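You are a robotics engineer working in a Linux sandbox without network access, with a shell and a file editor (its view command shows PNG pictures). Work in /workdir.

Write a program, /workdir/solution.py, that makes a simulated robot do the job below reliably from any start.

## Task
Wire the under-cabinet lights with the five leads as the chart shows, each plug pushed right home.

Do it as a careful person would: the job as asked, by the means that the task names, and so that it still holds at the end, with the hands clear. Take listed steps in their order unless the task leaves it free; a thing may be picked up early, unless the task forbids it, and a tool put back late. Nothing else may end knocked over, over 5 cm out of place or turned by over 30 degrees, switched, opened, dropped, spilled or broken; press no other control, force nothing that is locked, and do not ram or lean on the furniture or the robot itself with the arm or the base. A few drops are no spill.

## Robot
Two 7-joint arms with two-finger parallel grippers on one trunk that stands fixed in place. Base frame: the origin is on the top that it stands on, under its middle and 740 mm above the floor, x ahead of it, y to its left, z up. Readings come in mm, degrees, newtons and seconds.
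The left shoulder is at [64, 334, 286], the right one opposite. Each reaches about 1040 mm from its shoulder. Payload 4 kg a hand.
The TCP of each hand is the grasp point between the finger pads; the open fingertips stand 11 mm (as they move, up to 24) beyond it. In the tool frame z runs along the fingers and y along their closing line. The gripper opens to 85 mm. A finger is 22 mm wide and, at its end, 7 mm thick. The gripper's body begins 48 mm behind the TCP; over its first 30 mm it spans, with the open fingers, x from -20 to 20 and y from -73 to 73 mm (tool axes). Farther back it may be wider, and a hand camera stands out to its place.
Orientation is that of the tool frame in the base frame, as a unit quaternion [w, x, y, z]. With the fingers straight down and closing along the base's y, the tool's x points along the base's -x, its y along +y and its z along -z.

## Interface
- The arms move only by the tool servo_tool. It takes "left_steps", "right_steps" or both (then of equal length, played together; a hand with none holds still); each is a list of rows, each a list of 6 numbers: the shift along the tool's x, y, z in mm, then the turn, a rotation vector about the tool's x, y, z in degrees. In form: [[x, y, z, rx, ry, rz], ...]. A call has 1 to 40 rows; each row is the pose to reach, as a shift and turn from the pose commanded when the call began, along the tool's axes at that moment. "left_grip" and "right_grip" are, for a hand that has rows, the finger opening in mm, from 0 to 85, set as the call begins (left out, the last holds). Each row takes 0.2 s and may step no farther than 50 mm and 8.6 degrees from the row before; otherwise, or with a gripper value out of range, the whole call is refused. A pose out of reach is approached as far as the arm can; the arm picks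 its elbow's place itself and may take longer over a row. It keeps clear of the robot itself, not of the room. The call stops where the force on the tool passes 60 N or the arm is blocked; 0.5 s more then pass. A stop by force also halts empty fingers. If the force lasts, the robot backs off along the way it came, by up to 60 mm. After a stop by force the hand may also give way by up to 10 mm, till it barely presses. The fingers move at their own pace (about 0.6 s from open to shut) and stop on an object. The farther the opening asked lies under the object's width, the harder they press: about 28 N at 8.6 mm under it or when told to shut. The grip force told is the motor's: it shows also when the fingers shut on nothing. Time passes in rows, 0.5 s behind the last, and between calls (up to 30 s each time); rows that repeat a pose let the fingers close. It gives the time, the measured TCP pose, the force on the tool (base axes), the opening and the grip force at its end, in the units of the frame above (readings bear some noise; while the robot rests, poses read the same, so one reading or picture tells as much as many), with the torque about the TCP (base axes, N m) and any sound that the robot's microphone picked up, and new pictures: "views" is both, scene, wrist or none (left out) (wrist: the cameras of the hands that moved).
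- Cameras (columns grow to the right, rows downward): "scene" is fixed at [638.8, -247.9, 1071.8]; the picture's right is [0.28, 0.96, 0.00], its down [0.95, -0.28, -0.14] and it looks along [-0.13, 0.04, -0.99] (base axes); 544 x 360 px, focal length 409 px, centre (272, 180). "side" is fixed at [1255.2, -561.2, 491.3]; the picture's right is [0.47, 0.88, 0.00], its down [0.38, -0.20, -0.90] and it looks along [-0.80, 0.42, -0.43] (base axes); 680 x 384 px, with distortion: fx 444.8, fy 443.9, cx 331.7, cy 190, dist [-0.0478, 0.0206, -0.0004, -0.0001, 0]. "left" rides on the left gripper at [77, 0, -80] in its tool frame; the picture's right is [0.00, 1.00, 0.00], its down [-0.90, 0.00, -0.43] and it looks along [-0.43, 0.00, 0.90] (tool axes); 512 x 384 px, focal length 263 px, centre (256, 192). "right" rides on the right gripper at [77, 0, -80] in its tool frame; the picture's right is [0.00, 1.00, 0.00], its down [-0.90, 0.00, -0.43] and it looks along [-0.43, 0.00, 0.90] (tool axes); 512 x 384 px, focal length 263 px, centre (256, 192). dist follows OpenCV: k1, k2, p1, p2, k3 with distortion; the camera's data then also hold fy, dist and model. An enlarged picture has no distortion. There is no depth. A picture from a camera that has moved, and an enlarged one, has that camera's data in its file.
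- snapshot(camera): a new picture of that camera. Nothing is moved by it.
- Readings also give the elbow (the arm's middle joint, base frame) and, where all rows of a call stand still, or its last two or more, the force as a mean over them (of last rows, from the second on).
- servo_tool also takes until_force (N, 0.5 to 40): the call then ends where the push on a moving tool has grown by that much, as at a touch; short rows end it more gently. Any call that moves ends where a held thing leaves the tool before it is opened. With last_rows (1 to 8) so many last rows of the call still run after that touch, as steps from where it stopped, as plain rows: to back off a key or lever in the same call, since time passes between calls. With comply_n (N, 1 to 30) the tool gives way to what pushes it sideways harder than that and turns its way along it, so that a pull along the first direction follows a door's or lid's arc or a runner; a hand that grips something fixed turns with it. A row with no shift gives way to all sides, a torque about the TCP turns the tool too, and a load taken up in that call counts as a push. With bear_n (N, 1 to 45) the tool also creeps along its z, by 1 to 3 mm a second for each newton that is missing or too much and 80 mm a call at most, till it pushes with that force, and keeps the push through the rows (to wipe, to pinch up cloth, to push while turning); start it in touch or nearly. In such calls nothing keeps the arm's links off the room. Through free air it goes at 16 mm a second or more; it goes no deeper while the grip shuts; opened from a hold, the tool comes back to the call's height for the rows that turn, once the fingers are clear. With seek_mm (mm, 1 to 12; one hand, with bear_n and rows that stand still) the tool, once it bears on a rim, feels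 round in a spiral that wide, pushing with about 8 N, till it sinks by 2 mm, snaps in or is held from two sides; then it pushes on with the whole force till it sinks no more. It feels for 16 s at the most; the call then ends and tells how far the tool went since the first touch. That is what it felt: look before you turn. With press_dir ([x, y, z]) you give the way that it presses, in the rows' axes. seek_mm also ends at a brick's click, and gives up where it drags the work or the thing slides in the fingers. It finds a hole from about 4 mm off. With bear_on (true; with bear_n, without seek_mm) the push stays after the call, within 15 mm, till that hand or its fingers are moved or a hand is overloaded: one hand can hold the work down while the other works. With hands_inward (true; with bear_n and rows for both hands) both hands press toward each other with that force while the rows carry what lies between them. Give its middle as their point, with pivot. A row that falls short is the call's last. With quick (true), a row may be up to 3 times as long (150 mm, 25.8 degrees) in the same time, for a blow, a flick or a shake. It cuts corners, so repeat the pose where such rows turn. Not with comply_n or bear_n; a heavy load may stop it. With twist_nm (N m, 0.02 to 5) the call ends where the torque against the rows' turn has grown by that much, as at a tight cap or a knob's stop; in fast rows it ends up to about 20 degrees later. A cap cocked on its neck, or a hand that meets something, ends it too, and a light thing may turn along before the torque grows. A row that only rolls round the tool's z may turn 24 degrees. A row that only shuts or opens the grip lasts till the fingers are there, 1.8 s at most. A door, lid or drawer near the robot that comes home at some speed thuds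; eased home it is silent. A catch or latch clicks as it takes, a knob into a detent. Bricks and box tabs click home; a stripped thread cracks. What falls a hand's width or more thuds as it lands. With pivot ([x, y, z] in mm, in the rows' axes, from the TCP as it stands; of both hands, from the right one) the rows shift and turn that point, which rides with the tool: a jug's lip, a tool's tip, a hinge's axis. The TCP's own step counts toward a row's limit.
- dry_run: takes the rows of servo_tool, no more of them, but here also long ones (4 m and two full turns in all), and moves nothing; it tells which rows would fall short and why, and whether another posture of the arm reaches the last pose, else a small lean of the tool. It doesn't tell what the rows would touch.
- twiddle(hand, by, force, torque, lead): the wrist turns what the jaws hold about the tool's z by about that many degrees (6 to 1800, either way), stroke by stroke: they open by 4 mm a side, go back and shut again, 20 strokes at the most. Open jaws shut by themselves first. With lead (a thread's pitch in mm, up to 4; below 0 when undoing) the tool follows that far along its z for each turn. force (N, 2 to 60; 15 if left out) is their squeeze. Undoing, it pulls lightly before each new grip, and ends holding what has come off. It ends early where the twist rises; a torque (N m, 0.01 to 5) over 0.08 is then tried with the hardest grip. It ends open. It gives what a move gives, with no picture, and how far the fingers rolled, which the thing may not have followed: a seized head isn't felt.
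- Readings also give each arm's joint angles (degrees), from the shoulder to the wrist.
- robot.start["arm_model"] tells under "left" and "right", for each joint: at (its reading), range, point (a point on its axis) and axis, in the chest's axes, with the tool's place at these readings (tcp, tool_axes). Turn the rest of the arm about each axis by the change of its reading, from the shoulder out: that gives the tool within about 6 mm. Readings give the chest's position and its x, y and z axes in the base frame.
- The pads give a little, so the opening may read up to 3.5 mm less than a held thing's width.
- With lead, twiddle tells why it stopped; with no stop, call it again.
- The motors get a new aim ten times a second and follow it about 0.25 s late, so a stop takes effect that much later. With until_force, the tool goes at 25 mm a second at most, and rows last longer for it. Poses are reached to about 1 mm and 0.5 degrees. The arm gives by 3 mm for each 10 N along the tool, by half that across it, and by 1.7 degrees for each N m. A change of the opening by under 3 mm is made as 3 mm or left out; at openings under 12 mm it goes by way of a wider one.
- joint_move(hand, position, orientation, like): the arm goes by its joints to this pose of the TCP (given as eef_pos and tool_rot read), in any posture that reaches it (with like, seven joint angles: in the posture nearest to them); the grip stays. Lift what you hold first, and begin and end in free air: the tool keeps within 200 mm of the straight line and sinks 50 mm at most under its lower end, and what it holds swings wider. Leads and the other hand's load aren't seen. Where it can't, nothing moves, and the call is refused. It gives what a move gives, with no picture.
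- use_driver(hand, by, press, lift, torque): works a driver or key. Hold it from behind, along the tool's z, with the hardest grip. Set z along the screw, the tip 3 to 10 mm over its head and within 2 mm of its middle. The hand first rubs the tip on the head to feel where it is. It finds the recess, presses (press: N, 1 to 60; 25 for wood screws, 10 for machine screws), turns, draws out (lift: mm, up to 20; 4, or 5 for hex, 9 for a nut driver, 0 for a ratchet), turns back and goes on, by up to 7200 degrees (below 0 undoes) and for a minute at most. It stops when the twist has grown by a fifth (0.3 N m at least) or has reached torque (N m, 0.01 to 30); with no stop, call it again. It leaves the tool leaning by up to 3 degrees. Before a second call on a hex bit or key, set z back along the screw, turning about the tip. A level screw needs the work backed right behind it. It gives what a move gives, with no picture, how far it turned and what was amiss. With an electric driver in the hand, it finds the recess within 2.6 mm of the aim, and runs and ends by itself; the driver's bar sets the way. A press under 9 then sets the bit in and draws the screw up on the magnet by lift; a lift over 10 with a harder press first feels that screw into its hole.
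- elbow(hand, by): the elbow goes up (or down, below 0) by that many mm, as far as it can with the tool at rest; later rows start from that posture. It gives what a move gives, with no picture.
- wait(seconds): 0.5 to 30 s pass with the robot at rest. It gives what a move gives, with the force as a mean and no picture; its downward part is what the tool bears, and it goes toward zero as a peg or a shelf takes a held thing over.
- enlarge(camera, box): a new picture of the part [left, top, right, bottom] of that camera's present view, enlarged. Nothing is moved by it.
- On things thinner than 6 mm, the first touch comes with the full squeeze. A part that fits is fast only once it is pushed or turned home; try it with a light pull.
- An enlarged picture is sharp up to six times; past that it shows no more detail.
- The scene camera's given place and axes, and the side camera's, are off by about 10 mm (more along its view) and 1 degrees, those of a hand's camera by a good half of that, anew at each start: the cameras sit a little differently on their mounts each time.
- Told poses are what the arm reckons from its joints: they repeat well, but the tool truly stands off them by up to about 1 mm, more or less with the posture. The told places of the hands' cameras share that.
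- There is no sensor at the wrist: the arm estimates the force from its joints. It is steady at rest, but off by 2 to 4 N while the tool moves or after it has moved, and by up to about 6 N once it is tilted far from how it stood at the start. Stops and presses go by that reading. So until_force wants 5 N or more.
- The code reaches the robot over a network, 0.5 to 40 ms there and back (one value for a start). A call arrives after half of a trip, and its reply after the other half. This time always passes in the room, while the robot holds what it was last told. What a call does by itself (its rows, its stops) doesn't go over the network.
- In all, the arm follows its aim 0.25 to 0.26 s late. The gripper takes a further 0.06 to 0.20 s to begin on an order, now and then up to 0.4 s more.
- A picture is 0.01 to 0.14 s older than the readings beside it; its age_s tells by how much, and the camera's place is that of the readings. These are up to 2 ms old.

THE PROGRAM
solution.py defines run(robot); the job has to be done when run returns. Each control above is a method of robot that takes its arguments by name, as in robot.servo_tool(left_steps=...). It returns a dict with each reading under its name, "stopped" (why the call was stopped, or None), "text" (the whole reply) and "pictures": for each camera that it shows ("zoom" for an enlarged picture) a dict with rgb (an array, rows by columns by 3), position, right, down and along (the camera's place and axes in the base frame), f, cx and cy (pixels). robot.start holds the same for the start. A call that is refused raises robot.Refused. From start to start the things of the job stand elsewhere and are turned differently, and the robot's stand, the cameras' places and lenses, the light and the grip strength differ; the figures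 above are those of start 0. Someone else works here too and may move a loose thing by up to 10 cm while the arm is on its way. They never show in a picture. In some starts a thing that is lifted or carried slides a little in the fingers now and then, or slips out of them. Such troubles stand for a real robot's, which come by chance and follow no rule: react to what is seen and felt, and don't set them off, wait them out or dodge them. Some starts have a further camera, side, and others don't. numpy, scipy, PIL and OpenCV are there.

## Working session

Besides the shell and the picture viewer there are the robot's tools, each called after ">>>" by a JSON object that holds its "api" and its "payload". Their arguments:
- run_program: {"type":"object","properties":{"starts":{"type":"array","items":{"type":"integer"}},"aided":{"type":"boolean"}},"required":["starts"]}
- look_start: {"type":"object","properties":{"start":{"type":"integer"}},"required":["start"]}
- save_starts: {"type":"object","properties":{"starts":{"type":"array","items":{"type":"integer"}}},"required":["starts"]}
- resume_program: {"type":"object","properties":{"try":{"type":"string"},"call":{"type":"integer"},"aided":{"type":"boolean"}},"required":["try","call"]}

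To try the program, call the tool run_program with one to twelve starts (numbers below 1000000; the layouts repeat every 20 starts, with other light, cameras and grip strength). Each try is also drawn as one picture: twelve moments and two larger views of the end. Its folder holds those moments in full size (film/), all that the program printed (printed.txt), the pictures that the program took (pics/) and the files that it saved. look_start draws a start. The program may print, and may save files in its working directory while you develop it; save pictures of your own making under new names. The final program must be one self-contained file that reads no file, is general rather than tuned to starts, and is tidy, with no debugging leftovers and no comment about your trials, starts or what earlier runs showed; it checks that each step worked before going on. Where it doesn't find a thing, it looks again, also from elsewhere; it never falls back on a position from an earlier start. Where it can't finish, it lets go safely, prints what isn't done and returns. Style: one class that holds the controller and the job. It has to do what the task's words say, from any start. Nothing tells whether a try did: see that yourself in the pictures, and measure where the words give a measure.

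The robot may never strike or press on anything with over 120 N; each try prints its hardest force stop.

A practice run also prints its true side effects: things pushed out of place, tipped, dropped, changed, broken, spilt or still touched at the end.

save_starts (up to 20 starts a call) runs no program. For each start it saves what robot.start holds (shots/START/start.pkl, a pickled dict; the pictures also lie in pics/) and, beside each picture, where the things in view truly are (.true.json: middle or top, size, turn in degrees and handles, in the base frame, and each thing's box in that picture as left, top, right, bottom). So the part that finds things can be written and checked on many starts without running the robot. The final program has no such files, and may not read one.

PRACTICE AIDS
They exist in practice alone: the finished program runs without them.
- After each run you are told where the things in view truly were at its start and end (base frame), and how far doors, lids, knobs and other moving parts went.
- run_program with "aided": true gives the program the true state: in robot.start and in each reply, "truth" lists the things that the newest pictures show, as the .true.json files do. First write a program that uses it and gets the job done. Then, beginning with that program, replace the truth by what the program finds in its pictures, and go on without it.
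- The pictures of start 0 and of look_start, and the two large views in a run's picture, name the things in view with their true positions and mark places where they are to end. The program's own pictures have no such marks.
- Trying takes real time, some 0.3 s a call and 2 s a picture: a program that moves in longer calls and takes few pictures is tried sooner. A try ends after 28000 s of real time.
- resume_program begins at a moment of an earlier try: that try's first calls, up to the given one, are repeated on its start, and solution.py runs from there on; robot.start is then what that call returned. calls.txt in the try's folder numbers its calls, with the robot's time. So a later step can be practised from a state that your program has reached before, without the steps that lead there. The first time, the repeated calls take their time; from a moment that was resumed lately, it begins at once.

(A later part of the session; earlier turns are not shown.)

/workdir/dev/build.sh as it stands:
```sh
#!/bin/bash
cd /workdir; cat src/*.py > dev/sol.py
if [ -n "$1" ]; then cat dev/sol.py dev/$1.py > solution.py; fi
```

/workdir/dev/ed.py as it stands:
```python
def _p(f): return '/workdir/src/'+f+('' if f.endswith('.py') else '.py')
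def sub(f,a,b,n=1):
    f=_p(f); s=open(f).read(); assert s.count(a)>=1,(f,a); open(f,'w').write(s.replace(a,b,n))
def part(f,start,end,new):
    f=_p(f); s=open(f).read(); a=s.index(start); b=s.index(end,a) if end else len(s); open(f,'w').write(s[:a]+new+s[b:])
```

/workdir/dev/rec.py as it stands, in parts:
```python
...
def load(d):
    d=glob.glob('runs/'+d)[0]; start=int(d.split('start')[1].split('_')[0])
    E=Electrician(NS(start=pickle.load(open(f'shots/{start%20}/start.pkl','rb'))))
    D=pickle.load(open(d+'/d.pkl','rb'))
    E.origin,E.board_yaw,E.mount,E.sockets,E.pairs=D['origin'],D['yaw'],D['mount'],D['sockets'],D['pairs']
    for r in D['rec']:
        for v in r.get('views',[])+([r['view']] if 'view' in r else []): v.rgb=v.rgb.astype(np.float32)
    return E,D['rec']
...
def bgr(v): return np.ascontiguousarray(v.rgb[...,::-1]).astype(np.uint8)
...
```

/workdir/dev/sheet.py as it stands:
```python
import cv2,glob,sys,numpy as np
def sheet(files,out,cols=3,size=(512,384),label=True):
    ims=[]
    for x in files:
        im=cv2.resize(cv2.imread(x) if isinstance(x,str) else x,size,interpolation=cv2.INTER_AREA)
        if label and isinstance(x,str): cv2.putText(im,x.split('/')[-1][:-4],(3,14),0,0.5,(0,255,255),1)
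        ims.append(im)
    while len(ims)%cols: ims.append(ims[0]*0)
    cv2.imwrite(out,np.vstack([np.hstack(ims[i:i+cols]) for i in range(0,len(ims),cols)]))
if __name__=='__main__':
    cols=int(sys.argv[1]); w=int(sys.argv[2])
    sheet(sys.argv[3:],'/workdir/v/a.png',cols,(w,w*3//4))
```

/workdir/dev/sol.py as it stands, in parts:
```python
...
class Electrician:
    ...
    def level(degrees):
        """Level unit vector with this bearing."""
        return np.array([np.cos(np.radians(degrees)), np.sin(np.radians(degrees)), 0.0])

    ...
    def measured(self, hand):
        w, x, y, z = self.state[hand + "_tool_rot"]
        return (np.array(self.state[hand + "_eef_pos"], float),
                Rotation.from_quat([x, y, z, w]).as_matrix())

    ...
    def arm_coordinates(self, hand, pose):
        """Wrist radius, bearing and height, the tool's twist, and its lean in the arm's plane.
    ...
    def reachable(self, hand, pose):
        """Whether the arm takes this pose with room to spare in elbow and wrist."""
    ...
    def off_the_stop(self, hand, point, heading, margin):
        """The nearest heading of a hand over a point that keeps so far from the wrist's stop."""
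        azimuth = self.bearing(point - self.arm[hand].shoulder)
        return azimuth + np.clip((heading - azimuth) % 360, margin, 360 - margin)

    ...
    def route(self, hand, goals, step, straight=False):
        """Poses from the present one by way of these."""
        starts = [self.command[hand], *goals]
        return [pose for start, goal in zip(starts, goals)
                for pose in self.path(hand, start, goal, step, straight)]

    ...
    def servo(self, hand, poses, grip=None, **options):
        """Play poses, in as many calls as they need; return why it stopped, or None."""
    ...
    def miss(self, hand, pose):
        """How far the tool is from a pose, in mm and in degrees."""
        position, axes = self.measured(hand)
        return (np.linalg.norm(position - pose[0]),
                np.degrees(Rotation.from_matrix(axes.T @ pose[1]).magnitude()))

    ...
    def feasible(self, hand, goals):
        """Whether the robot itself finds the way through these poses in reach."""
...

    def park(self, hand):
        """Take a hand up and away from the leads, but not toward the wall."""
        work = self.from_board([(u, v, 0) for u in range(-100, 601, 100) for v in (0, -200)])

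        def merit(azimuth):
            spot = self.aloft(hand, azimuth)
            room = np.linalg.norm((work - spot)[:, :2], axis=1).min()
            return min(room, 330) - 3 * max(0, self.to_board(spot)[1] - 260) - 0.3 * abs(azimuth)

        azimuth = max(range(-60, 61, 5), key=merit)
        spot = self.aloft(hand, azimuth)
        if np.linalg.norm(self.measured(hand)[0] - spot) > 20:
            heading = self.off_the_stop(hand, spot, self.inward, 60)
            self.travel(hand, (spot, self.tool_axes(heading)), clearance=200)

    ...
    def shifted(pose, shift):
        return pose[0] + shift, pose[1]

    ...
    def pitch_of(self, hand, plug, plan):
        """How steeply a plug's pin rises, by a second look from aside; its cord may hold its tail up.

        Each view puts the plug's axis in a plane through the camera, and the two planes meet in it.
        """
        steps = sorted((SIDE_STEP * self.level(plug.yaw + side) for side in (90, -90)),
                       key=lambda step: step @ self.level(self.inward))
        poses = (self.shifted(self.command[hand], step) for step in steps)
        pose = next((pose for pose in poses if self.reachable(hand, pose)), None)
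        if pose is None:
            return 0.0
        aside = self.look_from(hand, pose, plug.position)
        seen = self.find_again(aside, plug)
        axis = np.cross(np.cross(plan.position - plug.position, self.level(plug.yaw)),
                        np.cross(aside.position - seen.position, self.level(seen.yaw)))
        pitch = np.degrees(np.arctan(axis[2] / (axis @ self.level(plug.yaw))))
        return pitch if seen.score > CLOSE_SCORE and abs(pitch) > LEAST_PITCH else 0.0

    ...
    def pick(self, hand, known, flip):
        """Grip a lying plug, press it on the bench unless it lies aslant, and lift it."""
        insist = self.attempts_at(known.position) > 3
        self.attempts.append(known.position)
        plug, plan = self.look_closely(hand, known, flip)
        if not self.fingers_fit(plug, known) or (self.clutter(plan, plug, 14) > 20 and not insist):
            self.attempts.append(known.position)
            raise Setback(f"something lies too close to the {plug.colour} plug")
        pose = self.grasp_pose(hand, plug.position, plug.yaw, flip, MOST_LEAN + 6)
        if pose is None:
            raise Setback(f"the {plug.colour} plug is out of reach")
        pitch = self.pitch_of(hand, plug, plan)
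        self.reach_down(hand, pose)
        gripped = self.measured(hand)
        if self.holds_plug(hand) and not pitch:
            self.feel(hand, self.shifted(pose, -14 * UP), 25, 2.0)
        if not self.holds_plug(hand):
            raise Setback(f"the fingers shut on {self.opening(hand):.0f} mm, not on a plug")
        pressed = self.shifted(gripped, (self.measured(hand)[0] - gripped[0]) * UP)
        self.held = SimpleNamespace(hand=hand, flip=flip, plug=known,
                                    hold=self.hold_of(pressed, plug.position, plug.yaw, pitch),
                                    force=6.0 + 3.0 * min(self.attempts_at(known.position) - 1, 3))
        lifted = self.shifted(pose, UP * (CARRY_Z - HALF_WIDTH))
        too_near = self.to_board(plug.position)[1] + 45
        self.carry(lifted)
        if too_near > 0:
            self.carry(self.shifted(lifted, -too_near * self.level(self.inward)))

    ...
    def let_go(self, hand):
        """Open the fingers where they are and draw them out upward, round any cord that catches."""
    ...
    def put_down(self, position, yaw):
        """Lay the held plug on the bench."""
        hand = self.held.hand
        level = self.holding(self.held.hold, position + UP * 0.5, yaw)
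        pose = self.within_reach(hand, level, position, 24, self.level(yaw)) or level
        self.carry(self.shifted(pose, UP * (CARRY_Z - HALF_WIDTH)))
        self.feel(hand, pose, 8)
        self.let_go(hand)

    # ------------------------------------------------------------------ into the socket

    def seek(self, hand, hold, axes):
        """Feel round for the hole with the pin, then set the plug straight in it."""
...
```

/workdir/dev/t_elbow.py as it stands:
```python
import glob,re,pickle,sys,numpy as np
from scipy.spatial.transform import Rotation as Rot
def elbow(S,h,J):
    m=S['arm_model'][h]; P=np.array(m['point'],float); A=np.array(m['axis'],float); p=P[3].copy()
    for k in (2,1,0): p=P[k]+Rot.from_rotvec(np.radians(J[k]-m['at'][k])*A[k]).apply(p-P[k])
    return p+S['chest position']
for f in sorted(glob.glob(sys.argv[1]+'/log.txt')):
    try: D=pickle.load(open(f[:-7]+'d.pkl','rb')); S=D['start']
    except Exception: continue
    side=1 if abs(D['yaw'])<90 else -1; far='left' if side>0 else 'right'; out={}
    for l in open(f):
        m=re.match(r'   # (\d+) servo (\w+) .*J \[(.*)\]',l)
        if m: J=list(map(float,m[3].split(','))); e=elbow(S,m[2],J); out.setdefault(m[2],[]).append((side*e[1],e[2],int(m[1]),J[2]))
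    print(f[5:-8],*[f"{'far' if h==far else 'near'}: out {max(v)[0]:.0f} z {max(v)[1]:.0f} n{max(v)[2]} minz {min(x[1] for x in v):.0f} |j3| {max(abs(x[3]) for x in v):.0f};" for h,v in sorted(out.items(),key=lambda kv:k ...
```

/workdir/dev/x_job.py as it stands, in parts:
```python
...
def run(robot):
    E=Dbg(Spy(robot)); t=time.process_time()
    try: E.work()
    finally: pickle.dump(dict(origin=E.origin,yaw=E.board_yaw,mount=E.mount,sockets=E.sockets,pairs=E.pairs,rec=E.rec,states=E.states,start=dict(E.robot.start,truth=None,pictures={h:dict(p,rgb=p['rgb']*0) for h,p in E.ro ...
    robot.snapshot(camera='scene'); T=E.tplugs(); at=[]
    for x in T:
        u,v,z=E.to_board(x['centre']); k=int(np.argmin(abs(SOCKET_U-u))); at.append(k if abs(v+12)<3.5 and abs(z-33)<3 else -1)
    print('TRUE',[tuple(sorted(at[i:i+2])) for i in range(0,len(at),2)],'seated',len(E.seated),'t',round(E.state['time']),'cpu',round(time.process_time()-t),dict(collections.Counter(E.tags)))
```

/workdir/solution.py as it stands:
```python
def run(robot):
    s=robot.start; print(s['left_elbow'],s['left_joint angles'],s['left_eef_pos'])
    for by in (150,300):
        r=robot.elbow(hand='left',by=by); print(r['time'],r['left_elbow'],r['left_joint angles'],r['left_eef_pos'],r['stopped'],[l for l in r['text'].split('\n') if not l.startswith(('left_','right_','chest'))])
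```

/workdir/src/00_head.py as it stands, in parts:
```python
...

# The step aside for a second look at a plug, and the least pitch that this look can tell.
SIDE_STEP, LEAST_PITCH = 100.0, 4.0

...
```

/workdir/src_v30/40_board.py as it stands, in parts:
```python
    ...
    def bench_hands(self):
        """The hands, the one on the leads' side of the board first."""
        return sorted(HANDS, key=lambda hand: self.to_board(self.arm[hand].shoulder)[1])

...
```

```bash
cd /workdir && cp dev/final_v30.py solution.py; grep -E '^   # (40[6-9]|41[0-6]|43[0-4]|48[0-6]) ' runs/034_start166111/log.txt | sed 's/J \[.*//' | cut -c1-200; echo; grep -E '^   # (56[3-9]|57[0-9]) ' runs/034_start166111/log.txt | sed 's/J \[.*//' | cut -c1-160; cat > dev/t_x.py <<'E'
from rec import *
E,R=load('034_start166111'); out=[]
for r in R:
    if r['kind'] in('hover','side') and r['n'] in(408,410,427,429,446,476,478,502):
        I=cv2.resize(bgr(r['view']),(384,288),interpolation=cv2.INTER_AREA); cv2.putText(I,f"{r['n']} {r['kind']}",(3,15),0,.5,(0,255,255),1); out.append(I)
cv2.imwrite('v/b.png',np.vstack([np.hstack(out[i:i+4]) for i in range(0,len(out),4)]))
E
python3 dev/t_x.py
```

```text
   # 406 dry_r right 5 {} None None None ['every row is in reach'] 
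   # 407 servo right 13 {'right_grip': 21.0} [411.1, -103.1, 107.4] [-1.4, 0.3, 1.0] 20.9 [] 
   # 409 servo right 8 {'right_grip': 21.0} [508.3, -127.4, 107.5] [-0.9, 1.3, 2.1] 20.9 [] 
   # 411 servo right 9 {'right_grip': 21.0} [389.1, -165.4, 90.1] [-0.9, -0.6, 2.6] 20.9 [] 
   # 412 servo right 14 {'until_force': 8} [389.8, -165.8, 36.8] [-1.6, 0.2, 3.6] 20.9 ['stopped in row 14 (right hand) F'] 
   # 413 servo right 3 {'until_force': 8} [389.9, -165.8, 36.8] [-2.2, 1.4, 2.2] 20.9 ['stopped in row 3 (right hand) F'] 
   # 414 servo right 4 {'right_grip': 21.0} [390.0, -165.8, 36.8] [-2.2, 1.5, 1.9] 20.9 [] 
   # 415 servo right 6 {'until_force': 7} [389.7, -165.7, 89.9] [-1.6, 0.8, -0.4] 20.9 [] 
   # 416 servo right 8 {'until_force': 7} [389.6, -166.0, 165.0] [0.0, -0.9, -0.6] 20.9 [] 
   # 430 servo right 9 {'right_grip': 21.0} [382.2, -165.3, 90.0] [-1.3, -0.7, 1.7] 20.9 [] 
   # 431 servo right 14 {'until_force': 8} [382.8, -165.4, 37.5] [-1.6, -0.5, 1.4] 20.9 ['stopped in row 13 (right hand) F'] 
   # 432 servo right 3 {'until_force': 8} [382.9, -165.4, 37.5] [-0.2, 0.0, 0.8] 20.9 ['stopped in row 2 (right hand) F'] 
   # 433 servo right 4 {'right_grip': 21.0} [382.1, -165.4, 37.8] [-0.9, -0.3, 0.8] 20.9 [] 
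   # 434 servo right 6 {'until_force': 7} [382.1, -165.4, 90.2] [0.1, 0.8, -1.1] 20.9 [] 
   # 480 servo right 14 {'until_force': 8} [375.8, -156.5, 28.7] [-1.7, 1.4, 2.5] 20.9 [] 
   # 481 servo right 4 {'right_grip': 0.0} [374.9, -156.5, 28.7] [-4.6, 1.1, 1.3] 13.2 [] 
   # 482 servo right 8 {'until_force': 25} [374.7, -156.6, 28.5] [-3.6, -1.2, 2.3] 12.7 ['stopped in row 7 (right hand) F'] 
   # 484 servo right 5 {'until_force': 15.0} [374.5, -157.4, 47.5] [-5.2, -0.4, -1.7] 12.7 ['stopped in row 3 (right hand) F'] 
   # 485 servo right 4 {'until_force': 15.0} [374.7, -157.4, 48.2] [-7.4, -1.8, -0.5] 12.7 ['stopped in row 2 (right hand) F'] 
   # 486 servo right 5 {'until_force': 15.0} [375.2, -159.6, 50.2] [-4.5, -1.2, -0.8] 12.7 ['stopped in row 2 (right hand) F'] 

   # 563 servo right 7 {'right_grip': 21.0} [365.8, -128.6, 116.2] [0.0, 0.3, 0.4] 20.9 [] 
   # 564 servo right 14 {'until_force': 8} [366.2, -127.9, 54.9] [-1.9, -1.5, 2.3] 20.9 [] 
   # 565 servo right 4 {'right_grip': 0.0} [365.9, -127.9, 54.8] [-3.1, -1.4, 2.3] 13.2 [] 
   # 566 servo right 2 {} [365.8, -127.8, 54.9] [-3.5, -6.7, 3.9] 12.7 [] 
   # 567 servo right 2 {} [365.8, -127.7, 55.0] [-2.5, -10.6, 4.6] 12.7 [] 
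   # 568 servo right 2 {} [365.7, -127.5, 55.0] [-2.1, -14.5, 6.1] 12.7 [] 
   # 569 servo right 2 {} [365.6, -126.8, 55.1] [-1.0, -20.3, 3.6] 12.7 [] 
   # 570 servo right 2 {} [365.6, -126.7, 55.2] [-1.3, -25.1, 4.9] 12.7 [] 
   # 571 servo right 2 {} [365.6, -126.6, 55.2] [-1.0, -30.4, 6.2] 12.7 [] 
   # 572 servo right 2 {} [365.5, -126.5, 55.1] [-1.6, -35.7, 6.1] 13.2 [] 
   # 573 servo right 2 {} [365.7, -125.5, 54.0] [-0.7, -38.6, 4.4] 12.7 [] 
   # 574 servo right 2 {} [365.7, -125.0, 53.9] [-1.2, -43.7, 2.3] 13.2 [] 
   # 575 servo right 2 {} [365.6, -124.2, 54.0] [-0.3, -47.5, 5.4] 13.2 [] 
   # 576 servo right 5 {} [365.6, -124.7, 53.4] [1.3, -1.5, 1.6] 12.7 [] 
   # 577 servo right 4 {'right_grip': 21.0} [365.6, -124.7, 53.4] [1.6, -1.1, 1.6] 20.9 [] 
   # 578 servo right 4 {'until_force': 7} [365.4, -124.4, 89.7] [0.7, -1.5, -0.5] 20.9 [] 
   # 579 servo right 8 {'until_force': 7} [365.3, -124.9, 165.2] [-1.6, -0.9, 0.3] 20.9 [] 
```

View /workdir/v/b.png

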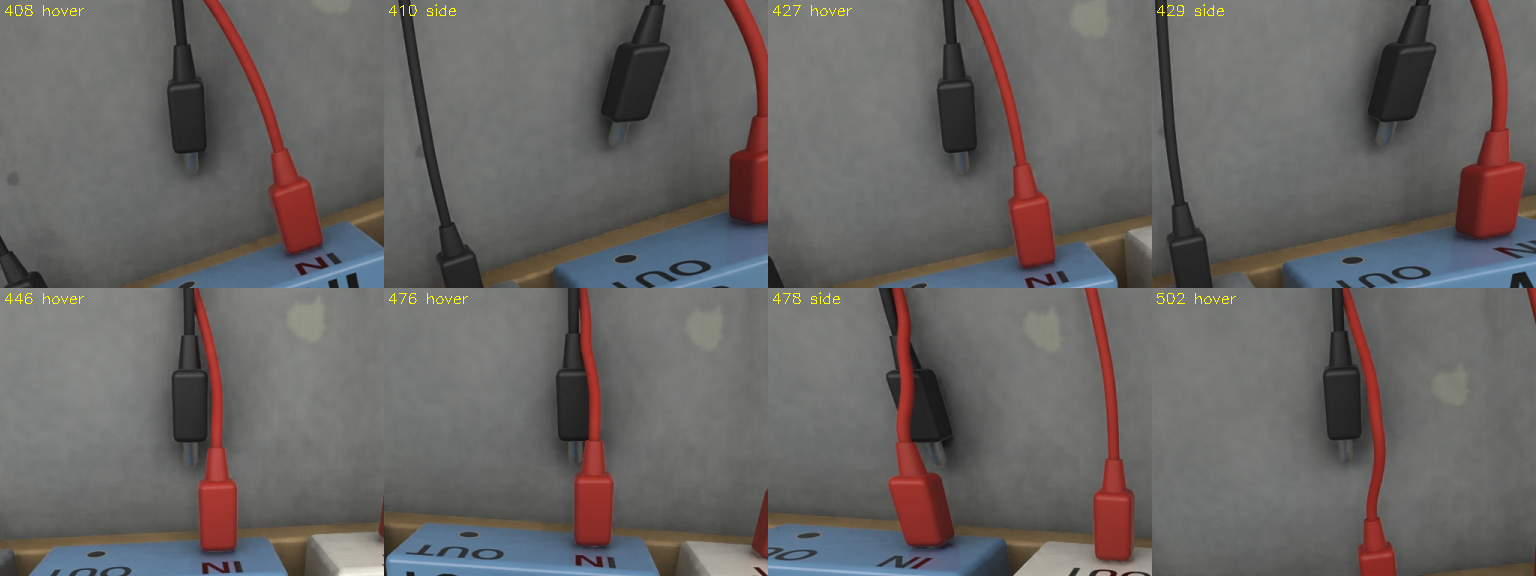

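```bash
cd /workdir && PYTHONPATH=dev python3 - <<'E'
from ed import *
sub('00_head','SIDE_STEP, LEAST_PITCH = 100.0, 4.0','SIDE_STEP, LEAST_PITCH = 100.0, 4.5')
part('70_hands','        steps = sorted((SIDE_STEP','        aside = self.look_from','''        poses = [self.shifted(self.command[hand], SIDE_STEP * self.level(plug.yaw + side)) for side in (90, -90)]
        poses.sort(key=lambda pose: np.linalg.norm(pose[0] - self.arm[hand].shoulder))
        pose = next((pose for pose in poses if self.reachable(hand, pose) and self.feasible(hand, [pose])), None)
        if pose is None:
            return 0.0
''')
sub('70_hands','''        return pitch if seen.score > CLOSE_SCORE and abs(pitch) > LEAST_PITCH else 0.0''','''        telling = seen.score > CLOSE_SCORE and self.miss(hand, pose)[0] < SIDE_STEP / 5
        return pitch if telling and abs(pitch) > LEAST_PITCH else 0.0''')
sub('70_hands','''        pitch = self.pitch_of(hand, plug, plan)
''','''        pitch = self.pitch_of(hand, plug, plan) if self.tries["jammed", plug.colour] else 0.0
''')
sub('70_hands','''        """Grip a lying plug, press it on the bench unless it lies aslant, and lift it."""''','''        """Grip a lying plug, press it on the bench and lift it; after a jam, mind how it is pitched."""''')
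sub('70_hands','''            self.let_go(hand)
            return
        self.servo(hand, self.route(hand, [outside], 3.0, True))
''','''            self.let_go(hand)
            return
        self.tries["jammed", self.held.plug.colour] += 1
        self.servo(hand, self.route(hand, [outside], 3.0, True))
''')
sub('20_arm','''    def park(self, hand):
        """Take a hand up and away from the leads, but not toward the wall."""
''','''    def raise_elbow(self, hand):
        """Lift an elbow that has swung far out of its arm's upright plane."""
        across = self.level(self.arm_coordinates(hand, self.measured(hand))[1] + 90)
        if abs((self.state[hand + "_elbow"] - self.arm[hand].shoulder) @ across) > 120:
            with contextlib.suppress(self.robot.Refused):
                self.state = self.robot.elbow(hand=hand, by=300)
            self.command[hand] = self.measured(hand)

    def park(self, hand):
        """Take a hand up and away from the leads, but keep it and its elbow off the wall."""
''')
sub('20_arm','''            heading = self.off_the_stop(hand, spot, self.inward, 60)
''','''            if hand == self.bench_hands()[1]:
                self.raise_elbow(hand)
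            heading = self.off_the_stop(hand, spot, self.inward, 60)
''')
E
awk 'length>110{print FILENAME": "FNR": "length}' src/*.py; sed -n '1,78p' src/40_board.py | grep -n "park\|take_turn\|def "; grep -n "park\|take_turn" src/40_board.py
cat > dev/t_swing.py <<'E'
exec(open('dev/t_elbow.py').read().split('for f in')[0])
def joint(S,h,J,i):
    m=S['arm_model'][h]; P=np.array(m['point'],float); A=np.array(m['axis'],float); p=P[i].copy()
    for k in range(i-1,-1,-1): p=P[k]+Rot.from_rotvec(np.radians(J[k]-m['at'][k])*A[k]).apply(p-P[k])
    return p+S['chest position']
for f in sorted(glob.glob('runs/0[23]*/log.txt')):
    try: D=pickle.load(open(f[:-7]+'d.pkl','rb')); S=D['start']
    except Exception: continue
    side=1 if abs(D['yaw'])<90 else -1; far='left' if side>0 else 'right'; o=[]
    Js=[S[far+'_joint angles']]+[list(map(float,m[1].split(','))) for m in (re.match(r'   # \d+ servo %s .*J \[(.*)\]'%far,l) for l in open(f)) if m]
    for J in Js:
        s,e,w=(joint(S,far,J,i) for i in(1,3,5)); a=np.cross([0,0,1],w-s); o.append(side*(e-s)@a/np.linalg.norm(a))
    print(f[5:-8],'start %.0f min %.0f max %.0f'%(o[0],min(o[1:] or [0]),max(o[1:] or [0])),end=' | ')
E
python3 dev/t_swing.py
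```

```text
src/70_hands.py: 110: 113
src/70_hands.py: 112: 113
3:    def board_evidence(self, views, xs, ys):
18:    def match_board(self, views, xs, ys, yaws):
28:            def inside(box, grow=0.0):
45:    def locate_board(self, views):
55:    def find_board(self):
72:                self.take_turn(hand)
72:                self.take_turn(hand)
153:        self.take_turn(hand)
020_start52 start 24 min -21 max 45 | 020_start53 start 23 min -19 max 29 | 020_start54 start -10 min -95 max 9 | 020_start55 start 29 min -26 max 36 | 020_start56 start 46 min -3 max 23 | 020_start58 start 8 min -57 max 7 | 020_start60 start 10 min -26 max 21 | 020_start63 start -4 min -88 max -23 | 020_start67 start -2 min -90 max 6 | 021_start1003 start -1 min -69 max -6 | 021_start109 start -3 min -44 max -8 | 021_start126 start 155 min 37 max 118 | 021_start53 start 23 min -14 max 32 | 021_start54 start -10 min -85 max 10 | 021_start56 start 46 min -4 max 21 | 022_start200 start 34 min -9 max 40 | 022_start201 start 10 min -28 max -16 | 022_start207 start 2 min -74 max 36 | 022_start212 start 20 min -57 max 7 | 023_start212 start 20 min 0 max 0 | 024_start212 start 20 min -54 max 7 | 025_start212 start 20 min 0 max 0 | 026_start101 start 23 min -16 max -1 | 026_start103 start 1 min -67 max 1 | 026_start106 start 172 min -27 max 106 | 026_start107 start 1 min -76 max 25 | 026_start108 start 24 min -16 max 48 | 026_start112 start 10 min -49 max 13 | 026_start113 start 19 min -37 max 7 | 026_start118 start 3 min -49 max 13 | 026_start129 start 21 min -15 max 33 | 032_start166111 start 27 min -33 max 36 | 032_start510199 start 20 min -50 max 22 | 034_start166111 start 27 min -13 max 8 | 034_start48 start 41 min -16 max 248 | 034_start510199 start 20 min -45 max 37 | 034_start53 start 23 min -16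 max 60 | 
```

```bash
cd /workdir && PYTHONPATH=dev python3 - <<'E'
from ed import *
part('70_hands','        poses = [self.shifted(self.command[hand], SIDE_STEP','        aside = self.look_from','''        step = SIDE_STEP * self.level(plug.yaw + 90)
        step *= np.copysign(1, step @ (self.arm[hand].shoulder - plug.position))
        for pose in (self.shifted(self.command[hand], step), self.shifted(self.command[hand], -step)):
            if self.reachable(hand, pose) and self.feasible(hand, [pose]):
                break
        else:
            return 0.0
''')
E
awk 'length>110{print FILENAME": "FNR": "length}' src/*.py; sed -n '/def pitch_of/,/def clutter/p' src/70_hands.py; python3 dev/mkres.py 032_start166111 385
```

```text
    def pitch_of(self, hand, plug, plan):
        """How steeply a plug's pin rises, by a second look from aside; its cord may hold its tail up.

        Each view puts the plug's axis in a plane through the camera, and the two planes meet in it.
        """
        step = SIDE_STEP * self.level(plug.yaw + 90)
        step *= np.copysign(1, step @ (self.arm[hand].shoulder - plug.position))
        for pose in (self.shifted(self.command[hand], step), self.shifted(self.command[hand], -step)):
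            if self.reachable(hand, pose) and self.feasible(hand, [pose]):
                break
        else:
            return 0.0
        aside = self.look_from(hand, pose, plug.position)
        seen = self.find_again(aside, plug)
        axis = np.cross(np.cross(plan.position - plug.position, self.level(plug.yaw)),
                        np.cross(aside.position - seen.position, self.level(seen.yaw)))
        pitch = np.degrees(np.arctan(axis[2] / (axis @ self.level(plug.yaw))))
        telling = seen.score > CLOSE_SCORE and self.miss(hand, pose)[0] < SIDE_STEP / 5
        return pitch if telling and abs(pitch) > LEAST_PITCH else 0.0

    def clutter(self, plan, plug, width):
resume at 377 [25, 63, 101, 139, 178, 220, 258, 297, 337, 377, 440, 504, 574, 591, 606, 622, 639, 654, 670, 685, 700, 716, 732, 801, 869, 891, 907, 922, 939]
```

>>> {"api": "resume_program", "payload": {"try": "032_start166111", "call": 377, "aided": true}}

```text
start 166111: the program ran to its end; ended at 676 s after 132 calls; force stops 0; side effects: none; picture: runs/036_start166111/film.png
truly, at the start (base frame, mm): red lead middle [399.0, -335.0, 4.0]; red plug middle [337.0, -268.0, 7.0], turned 27.0 degrees; red plug middle [383.0, -245.0, 7.0], turned 27.0 degrees; black lead middle [431.0, -355.0, 3.0]; black plug middle [443.0, -264.0, 7.0], turned -23.0 degrees; black plug middle [491.0, -286.0, 7.0], turned -24.0 degrees; white lead middle [499.0, -246.0, 3.0]; white plug middle [434.0, -160.0, 7.0], turned -2.0 degrees; white plug middle [486.0, -162.0, 7.0], turned -2.0 degrees; white lead middle [740.0, -307.0, 3.0]; white plug middle [673.0, -228.0, 7.0], turned 26.0 degrees; white plug middle [720.0, -205.0, 7.0], turned 26.0 degrees; white lead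 middle [787.0, -376.0, 3.0]; white plug middle [782.0, -272.0, 7.0], turned -12.0 degrees; white plug middle [833.0, -283.0, 7.0], turned -12.0 degrees
truly, at the end (base frame, mm): red lead middle [352.0, -204.0, 21.0]; red plug middle [300.0, -122.0, 33.0], turned 0.0 degrees; red plug middle [365.0, -122.0, 33.0], turned 0.0 degrees; black lead middle [428.0, -207.0, 17.0]; black plug middle [409.0, -123.0, 32.0], turned 0.0 degrees; black plug middle [466.0, -122.0, 33.0], turned 0.0 degrees; white lead middle [623.0, -202.0, 22.0]; white plug middle [506.0, -122.0, 33.0], turned 0.0 degrees; white plug middle [725.0, -122.0, 33.0], turned 0.0 degrees; white lead middle [631.0, -221.0, 16.0]; white plug middle [596.0, -122.0, 33.0], turned 0.0 degrees; white plug middle [665.0, -122.0, 33.0], turned 0.0 degrees; white lead middle [667.0, -202.0, 23.0]; white plug middle [551.0, -122.0, 33.0], turned 0.0 degrees; white plug middle [785.0, -122.0, 33.0], turned 0.0 degrees; wiring chart middle [465.0, 306.0, 133.0], turned 0.0 degrees
Setback: the plug does not go home.
All five leads are in, and each plug is home.
TRUE [(0, 1), (2, 3), (4, 8), (6, 7), (5, 9)] seated 10 t 676 cpu 4 {'put': 1}
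```

```bash
cd /workdir && cp dev/final_v30.py solution.py && grep -v '^   #\|^SEAT' runs/036_start166111/log.txt | cut -c1-130 | awk '/^GAP/{printf "%s:%s ",$2,$3; next}{print}'; echo; n=$(grep -n '^PUSH True' runs/036_start166111/log.txt | cut -d: -f1); sed -n "$((n-15)),$((n+3))p" runs/036_start166111/log.txt | sed 's/J \[.*//' | cut -c1-140
```

```text
SURVEY 388 looks 1 pairs ok True margin 9999 min score 0.73 err 3
PICK right black [89, -51] flip False
HOVER 391 right black [90, -52] -15 score 0.91 err [ 1.1 -0.6 -2.5] 0 tilt 77 clutter 0 0
HAND 397 grip true-model [0.1 0.4 2.5] dyaw 0 tilt 80 w 12.7
INSERT 2
HAND 403 pre true-model [-0.5  0.6  1.9] dyaw 0 tilt 80 w 12.7
PUSH False calls 17 depth/side/up [14.6  0.5 -0.3] ang 0.3
SETBACK 422 the plug does not go home
PUT [108, -72]
0:0.0 1:0.3 2:None 3:0.0 4:-0.2 5:-0.1 6:-0.0 7:0.0 8:0.0 9:0.1 SURVEY 455 looks 1 pairs ok True margin 9999 min score 0.78 err 3
PICK right black [100, -71] flip False
HOVER 458 right black [101, -72] -27 score 0.89 err [ 1.1 -0.7 -2.5] 0 tilt 81 clutter 0 0
SIDE 461 right black [101, -72] -35 score 0.69 err [ 0.9 -0.4 -2.5] -8 tilt 81 clutter 0 0
PITCH 461 -13.7 true -9 looked True
HAND 465 grip true-model [-1.1  0.4 -0.4] dyaw 0 tilt 81 w 13.2
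INSERT 2
HAND 471 pre true-model [ 0.1  0.3 -1.1] dyaw 0 tilt 95 w 12.7
PUSH True calls 10 depth/side/up [10.6 -0.  -0.4] ang 0.5
0:-0.0 1:0.0 2:0.4 3:-0.1 4:-0.2 5:0.0 6:0.1 7:0.1 8:-0.1 9:-0.1 
   # 467 servo right 7 {'until_force': np.float64(6.0)} [410.1, -152.9, 71.8] [-0.6, 1.3, -0.2] 12.7 [] 
   # 468 servo right 3 {'until_force': np.float64(6.0)} [409.7, -153.4, 50.7] [0.5, 0.2, 1.7] 12.7 [] 
   # 469 servo right 2 {} [409.9, -153.4, 50.9] [0.6, 0.2, 1.7] 12.7 [] 
   # 470 servo right 4 {'until_force': 7} [410.3, -142.9, 51.1] [-2.4, -1.2, -0.2] 12.7 [] 
HAND 471 pre true-model [ 0.1  0.3 -1.1] dyaw 0 tilt 95 w 12.7
   # 472 servo right 2 {} [409.6, -140.3, 50.6] [-0.1, 0.4, 0.9] 12.7 [] 
   # 473 servo right 2 {} [409.7, -137.1, 50.7] [0.0, -1.6, 0.3] 12.7 [] 
   # 474 servo right 2 {} [409.8, -135.6, 50.2] [-1.4, -3.6, -0.8] 12.7 [] 
   # 475 servo right 2 {} [409.5, -134.3, 50.2] [-1.5, -6.0, -0.3] 12.7 [] 
   # 476 servo right 2 {} [409.7, -133.0, 50.3] [-1.9, -12.2, -0.3] 12.7 [] 
   # 477 servo right 2 {} [409.7, -132.5, 50.4] [-2.2, -16.4, 0.9] 12.7 [] 
   # 478 servo right 2 {} [409.8, -128.9, 50.5] [-3.3, -15.0, 0.0] 12.7 ['heard: snap'] 
   # 479 servo right 2 {} [409.7, -128.8, 50.6] [-3.3, -21.2, 3.7] 12.7 [] 
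   # 480 servo right 2 {} [409.8, -128.6, 50.7] [-4.1, -25.0, 1.9] 12.7 [] 
   # 481 servo right 3 {} [409.8, -128.8, 50.6] [-2.8, -4.2, 0.3] 12.7 [] 
PUSH True calls 10 depth/side/up [10.6 -0.  -0.4] ang 0.5
   # 482 servo right 4 {'right_grip': 21.0} [409.9, -128.2, 50.5] [-0.3, 0.1, 0.6] 20.9 [] 
   # 483 servo right 5 {'until_force': 7} [409.7, -137.8, 89.7] [0.7, 1.1, -0.1] 20.9 [] 
   # 484 servo right 8 {'until_force': 7} [410.3, -137.6, 165.1] [-0.6, -0.1, 1.4] 20.9 [] 
```

```bash
cd /workdir && PYTHONPATH=dev python3 - <<'E'
from ed import *
sub('00_head','''# The step aside for a second look at a plug, and the least pitch that this look can tell.
SIDE_STEP, LEAST_PITCH = 100.0, 4.5''','''# The step aside for a second look at a plug, the least pitch that this look can tell, and the
# factor by which the fit of a level outline overrates it.
SIDE_STEP, LEAST_PITCH, OVERRATING = 100.0, 4.0, 1.2''')
sub('70_hands','pitch = np.degrees(np.arctan(axis[2] / (axis @ self.level(plug.yaw))))','pitch = np.degrees(np.arctan(axis[2] / (axis @ self.level(plug.yaw)))) / OVERRATING')
E
dev/build.sh x_job && sed -i 's/    E=Dbg(Spy(robot)); t=time.process_time()/    E=Dbg(Spy(robot)); t=time.process_time(); E.tries.update(("jammed",c) for c in CORD_LENGTH)/' solution.py && grep -c 'E.tries.update' solution.py
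```

```text
1
```

>>> {"api": "run_program", "payload": {"starts": [48,106,63,51], "aided": true}}

```text
start 48: the program ran to its end; ended at 729 s after 535 calls; force stops 0; side effects: none; picture: runs/037_start48/film.png
truly, at the start (base frame, mm): red lead middle [280.0, -357.0, 3.0]; red plug middle [249.0, -271.0, 7.0], turned 3.0 degrees; red plug middle [301.0, -268.0, 7.0], turned 3.0 degrees; black lead middle [431.0, -287.0, 3.0]; black plug middle [378.0, -212.0, 7.0], turned 19.0 degrees; black plug middle [427.0, -196.0, 7.0], turned 19.0 degrees; white lead middle [579.0, -267.0, 3.0]; white plug middle [579.0, -163.0, 7.0], turned -14.0 degrees; white plug middle [629.0, -176.0, 7.0], turned -14.0 degrees; white lead middle [715.0, -274.0, 3.0]; white plug middle [719.0, -170.0, 7.0], turned -17.0 degrees; white plug middle [769.0, -186.0, 7.0], turned -17.0 degrees; white lead middle [903.0, -241.0, 3.0]; white plug middle [861.0, -146.0, 7.0], turned 10.0 degrees; white plug middle [912.0, -138.0, 7.0], turned 10.0 degrees; wiring chart middle [511.0, 313.0, 133.0], turned 4.0 degrees
truly, at the end (base frame, mm): red lead middle [332.0, -208.0, 18.0]; red plug middle [300.0, -122.0, 33.0], turned 0.0 degrees; red plug middle [365.0, -122.0, 33.0], turned 0.0 degrees; black lead middle [438.0, -208.0, 18.0]; black plug middle [409.0, -122.0, 33.0], turned 0.0 degrees; black plug middle [466.0, -122.0, 33.0], turned 0.0 degrees; white lead middle [629.0, -221.0, 16.0]; white plug middle [596.0, -122.0, 33.0], turned 0.0 degrees; white plug middle [665.0, -122.0, 33.0], turned 0.0 degrees; white lead middle [615.0, -206.0, 21.0]; white plug middle [506.0, -122.0, 33.0], turned 0.0 degrees; white plug middle [725.0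, -122.0, 33.0], turned 0.0 degrees; white lead middle [668.0, -202.0, 23.0]; white plug middle [551.0, -122.0, 33.0], turned 0.0 degrees; white plug middle [785.0, -122.0, 33.0], turned 0.0 degrees; wiring chart middle [511.0, 313.0, 133.0], turned 4.0 degrees
All five leads are in, and each plug is home.
TRUE [(0, 1), (2, 3), (6, 7), (4, 8), (5, 9)] seated 10 t 728 cpu 36 {'tug': 6, 'sweep': 3}

start 106: the program ran to its end; ended at 644 s after 475 calls; force stops 0; side effects: none; picture: runs/037_start106/film.png
truly, at the start (base frame, mm): red lead middle [745.0, -302.0, 3.0]; red plug middle [680.0, -366.0, 7.0], turned 118.0 degrees; red plug middle [656.0, -320.0, 7.0], turned 118.0 degrees; black lead middle [655.0, -184.0, 3.0]; black plug middle [598.0, -256.0, 7.0], turned 125.0 degrees; black plug middle [568.0, -213.0, 7.0], turned 125.0 degrees; white lead middle [524.0, -38.0, 3.0]; white plug middle [472.0, -129.0, 7.0], turned 136.0 degrees; white plug middle [435.0, -92.0, 7.0], turned 136.0 degrees; white lead middle [427.0, 63.0, 3.0]; white plug middle [361.0, -17.0, 7.0], turned 125.0 degrees; white plug middle [331.0, 26.0, 7.0], turned 125.0 degrees; white lead middle [269.0, 179.0, 3.0]; white plug middle [245.0, 78.0, 7.0], turned 152.0 degrees; white plug middle [199.0, 102.0, 7.0], turned 152.0 degrees
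truly, at the end (base frame, mm): red lead middle [619.0, -254.0, 18.0]; red plug middle [581.0, -338.0, 33.0], turned 135.0 degrees; red plug middle [535.0, -292.0, 33.0], turned 135.0 degrees; black lead middle [545.0, -179.0, 18.0]; black plug middle [504.0, -261.0, 33.0], turned 135.0 degrees; black plug middle [464.0, -220.0, 33.0], turned 135.0 degrees; white lead middle [417.0, -56.0, 19.0]; white plug middle [436.0, -192.0, 33.0], turned 135.0 degrees; white plug middle [281.0, -37.0, 33.0], turned 135.0 degrees; white lead middle [421.0, -39.0, 14.0]; white plug middle [372.0, -128.0, 33.0], turned 135.0 degrees; white plug middle [324.0, -79.0, 32.0], turned 135.0 degrees; white lead middle [378.0, -22.0, 22.0]; white plug middle [404.0, -160.0, 33.0], turned 135.0 degrees; white plug middle [239.0, 5.0, 33.0], turned 135.0 degrees; wiring chart middle [233.0, -572.0, 133.0], turned 140.0 degrees
All five leads are in, and each plug is home.
TRUE [(0, 1), (2, 3), (4, 8), (6, 7), (5, 9)] seated 10 t 644 cpu 31 {}

start 63: the program ran to its end; ended at 662 s after 502 calls; force stops 0; side effects: none; picture: runs/037_start63/film.png
truly, at the start (base frame, mm): red lead middle [753.0, 323.0, 3.0]; red plug middle [745.0, 232.0, 7.0], turned 158.0 degrees; red plug middle [697.0, 252.0, 7.0], turned 158.0 degrees; black lead middle [532.0, 314.0, 3.0]; black plug middle [569.0, 230.0, 7.0], turned -173.0 degrees; black plug middle [518.0, 223.0, 7.0], turned -172.0 degrees; white lead middle [508.0, 254.0, 4.0]; white plug middle [523.0, 150.0, 7.0], turned 173.0 degrees; white plug middle [471.0, 157.0, 7.0], turned 173.0 degrees; white lead middle [274.0, 263.0, 3.0]; white plug middle [327.0, 177.0, 7.0], turned -157.0 degrees; white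 plug middle [279.0, 157.0, 7.0], turned -157.0 degrees; white lead middle [214.0, 357.0, 3.0]; white plug middle [232.0, 254.0, 7.0], turned 175.0 degrees; white plug middle [180.0, 259.0, 7.0], turned 175.0 degrees
truly, at the end (base frame, mm): red lead middle [668.0, 208.0, 17.0]; red plug middle [700.0, 122.0, 33.0], turned 180.0 degrees; red plug middle [635.0, 122.0, 32.0], turned 180.0 degrees; black lead middle [562.0, 208.0, 18.0]; black plug middle [591.0, 122.0, 33.0], turned 180.0 degrees; black plug middle [534.0, 122.0, 33.0], turned 180.0 degrees; white lead middle [384.0, 206.0, 21.0]; white plug middle [494.0, 122.0, 33.0], turned -179.0 degrees; white plug middle [275.0, 122.0, 33.0], turned 180.0 degrees; white lead middle [381.0, 220.0, 16.0]; white plug middle [404.0, 122.0, 33.0], turned 180.0 degrees; white plug middle [335.0, 122.0, 33.0], turned 180.0 degrees; white lead middle [333.0, 202.0, 23.0]; white plug middle [449.0, 122.0, 33.0], turned -180.0 degrees; white plug middle [215.0, 122.0, 33.0], turned 180.0 degrees; wiring chart middle [602.0, -296.0, 133.0], turned -178.0 degrees
Setback: something lies too close to the black plug.
All five leads are in, and each plug is home.
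TRUE [(0, 1), (2, 3), (4, 8), (6, 7), (5, 9)] seated 10 t 662 cpu 35 {'tug': 1}

start 51: the program ran to its end; ended at 619 s after 468 calls; force stops 0; side effects: none; picture: runs/037_start51/film.png
truly, at the start (base frame, mm): red lead middle [399.0, -335.0, 4.0]; red plug middle [337.0, -268.0, 7.0], turned 27.0 degrees; red plug middle [383.0, -245.0, 7.0], turned 27.0 degrees; black lead middle [431.0, -355.0, 3.0]; black plug middle [443.0, -264.0, 7.0], turned -23.0 degrees; black plug middle [491.0, -286.0, 7.0], turned -24.0 degrees; white lead middle [499.0, -246.0, 3.0]; white plug middle [434.0, -160.0, 7.0], turned -2.0 degrees; white plug middle [486.0, -162.0, 7.0], turned -2.0 degrees; white lead middle [740.0, -307.0, 3.0]; white plug middle [673.0, -228.0, 7.0], turned 26.0 degrees; white plug middle [720.0, -205.0, 7.0], turned 26.0 degrees; white lead middle [787.0, -376.0, 3.0]; white plug middle [782.0, -272.0, 7.0], turned -12.0 degrees; white plug middle [833.0, -283.0, 7.0], turned -12.0 degrees; wiring chart middle [465.0, 306.0, 133.0], turned 0.0 degrees
truly, at the end (base frame, mm): red lead middle [352.0, -204.0, 21.0]; red plug middle [300.0, -122.0, 33.0], turned 0.0 degrees; red plug middle [365.0, -122.0, 33.0], turned 0.0 degrees; black lead middle [427.0, -207.0, 19.0]; black plug middle [409.0, -122.0, 34.0], turned 0.0 degrees; black plug middle [466.0, -122.0, 33.0], turned 0.0 degrees; white lead middle [623.0, -202.0, 21.0]; white plug middle [506.0, -122.0, 33.0], turned 1.0 degrees; white plug middle [725.0, -122.0, 33.0], turned 0.0 degrees; white lead middle [631.0, -221.0, 16.0]; white plug middle [596.0, -122.0, 33.0], turned 0.0 degrees; white plug middle [665.0, -122.0, 33.0], turned 0.0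 degrees; white lead middle [667.0, -202.0, 23.0]; white plug middle [551.0, -122.0, 33.0], turned 0.0 degrees; white plug middle [785.0, -122.0, 33.0], turned 0.0 degrees; wiring chart middle [465.0, 306.0, 133.0], turned 0.0 degrees
All five leads are in, and each plug is home.
TRUE [(0, 1), (2, 3), (4, 8), (6, 7), (5, 9)] seated 10 t 619 cpu 30 {}
```

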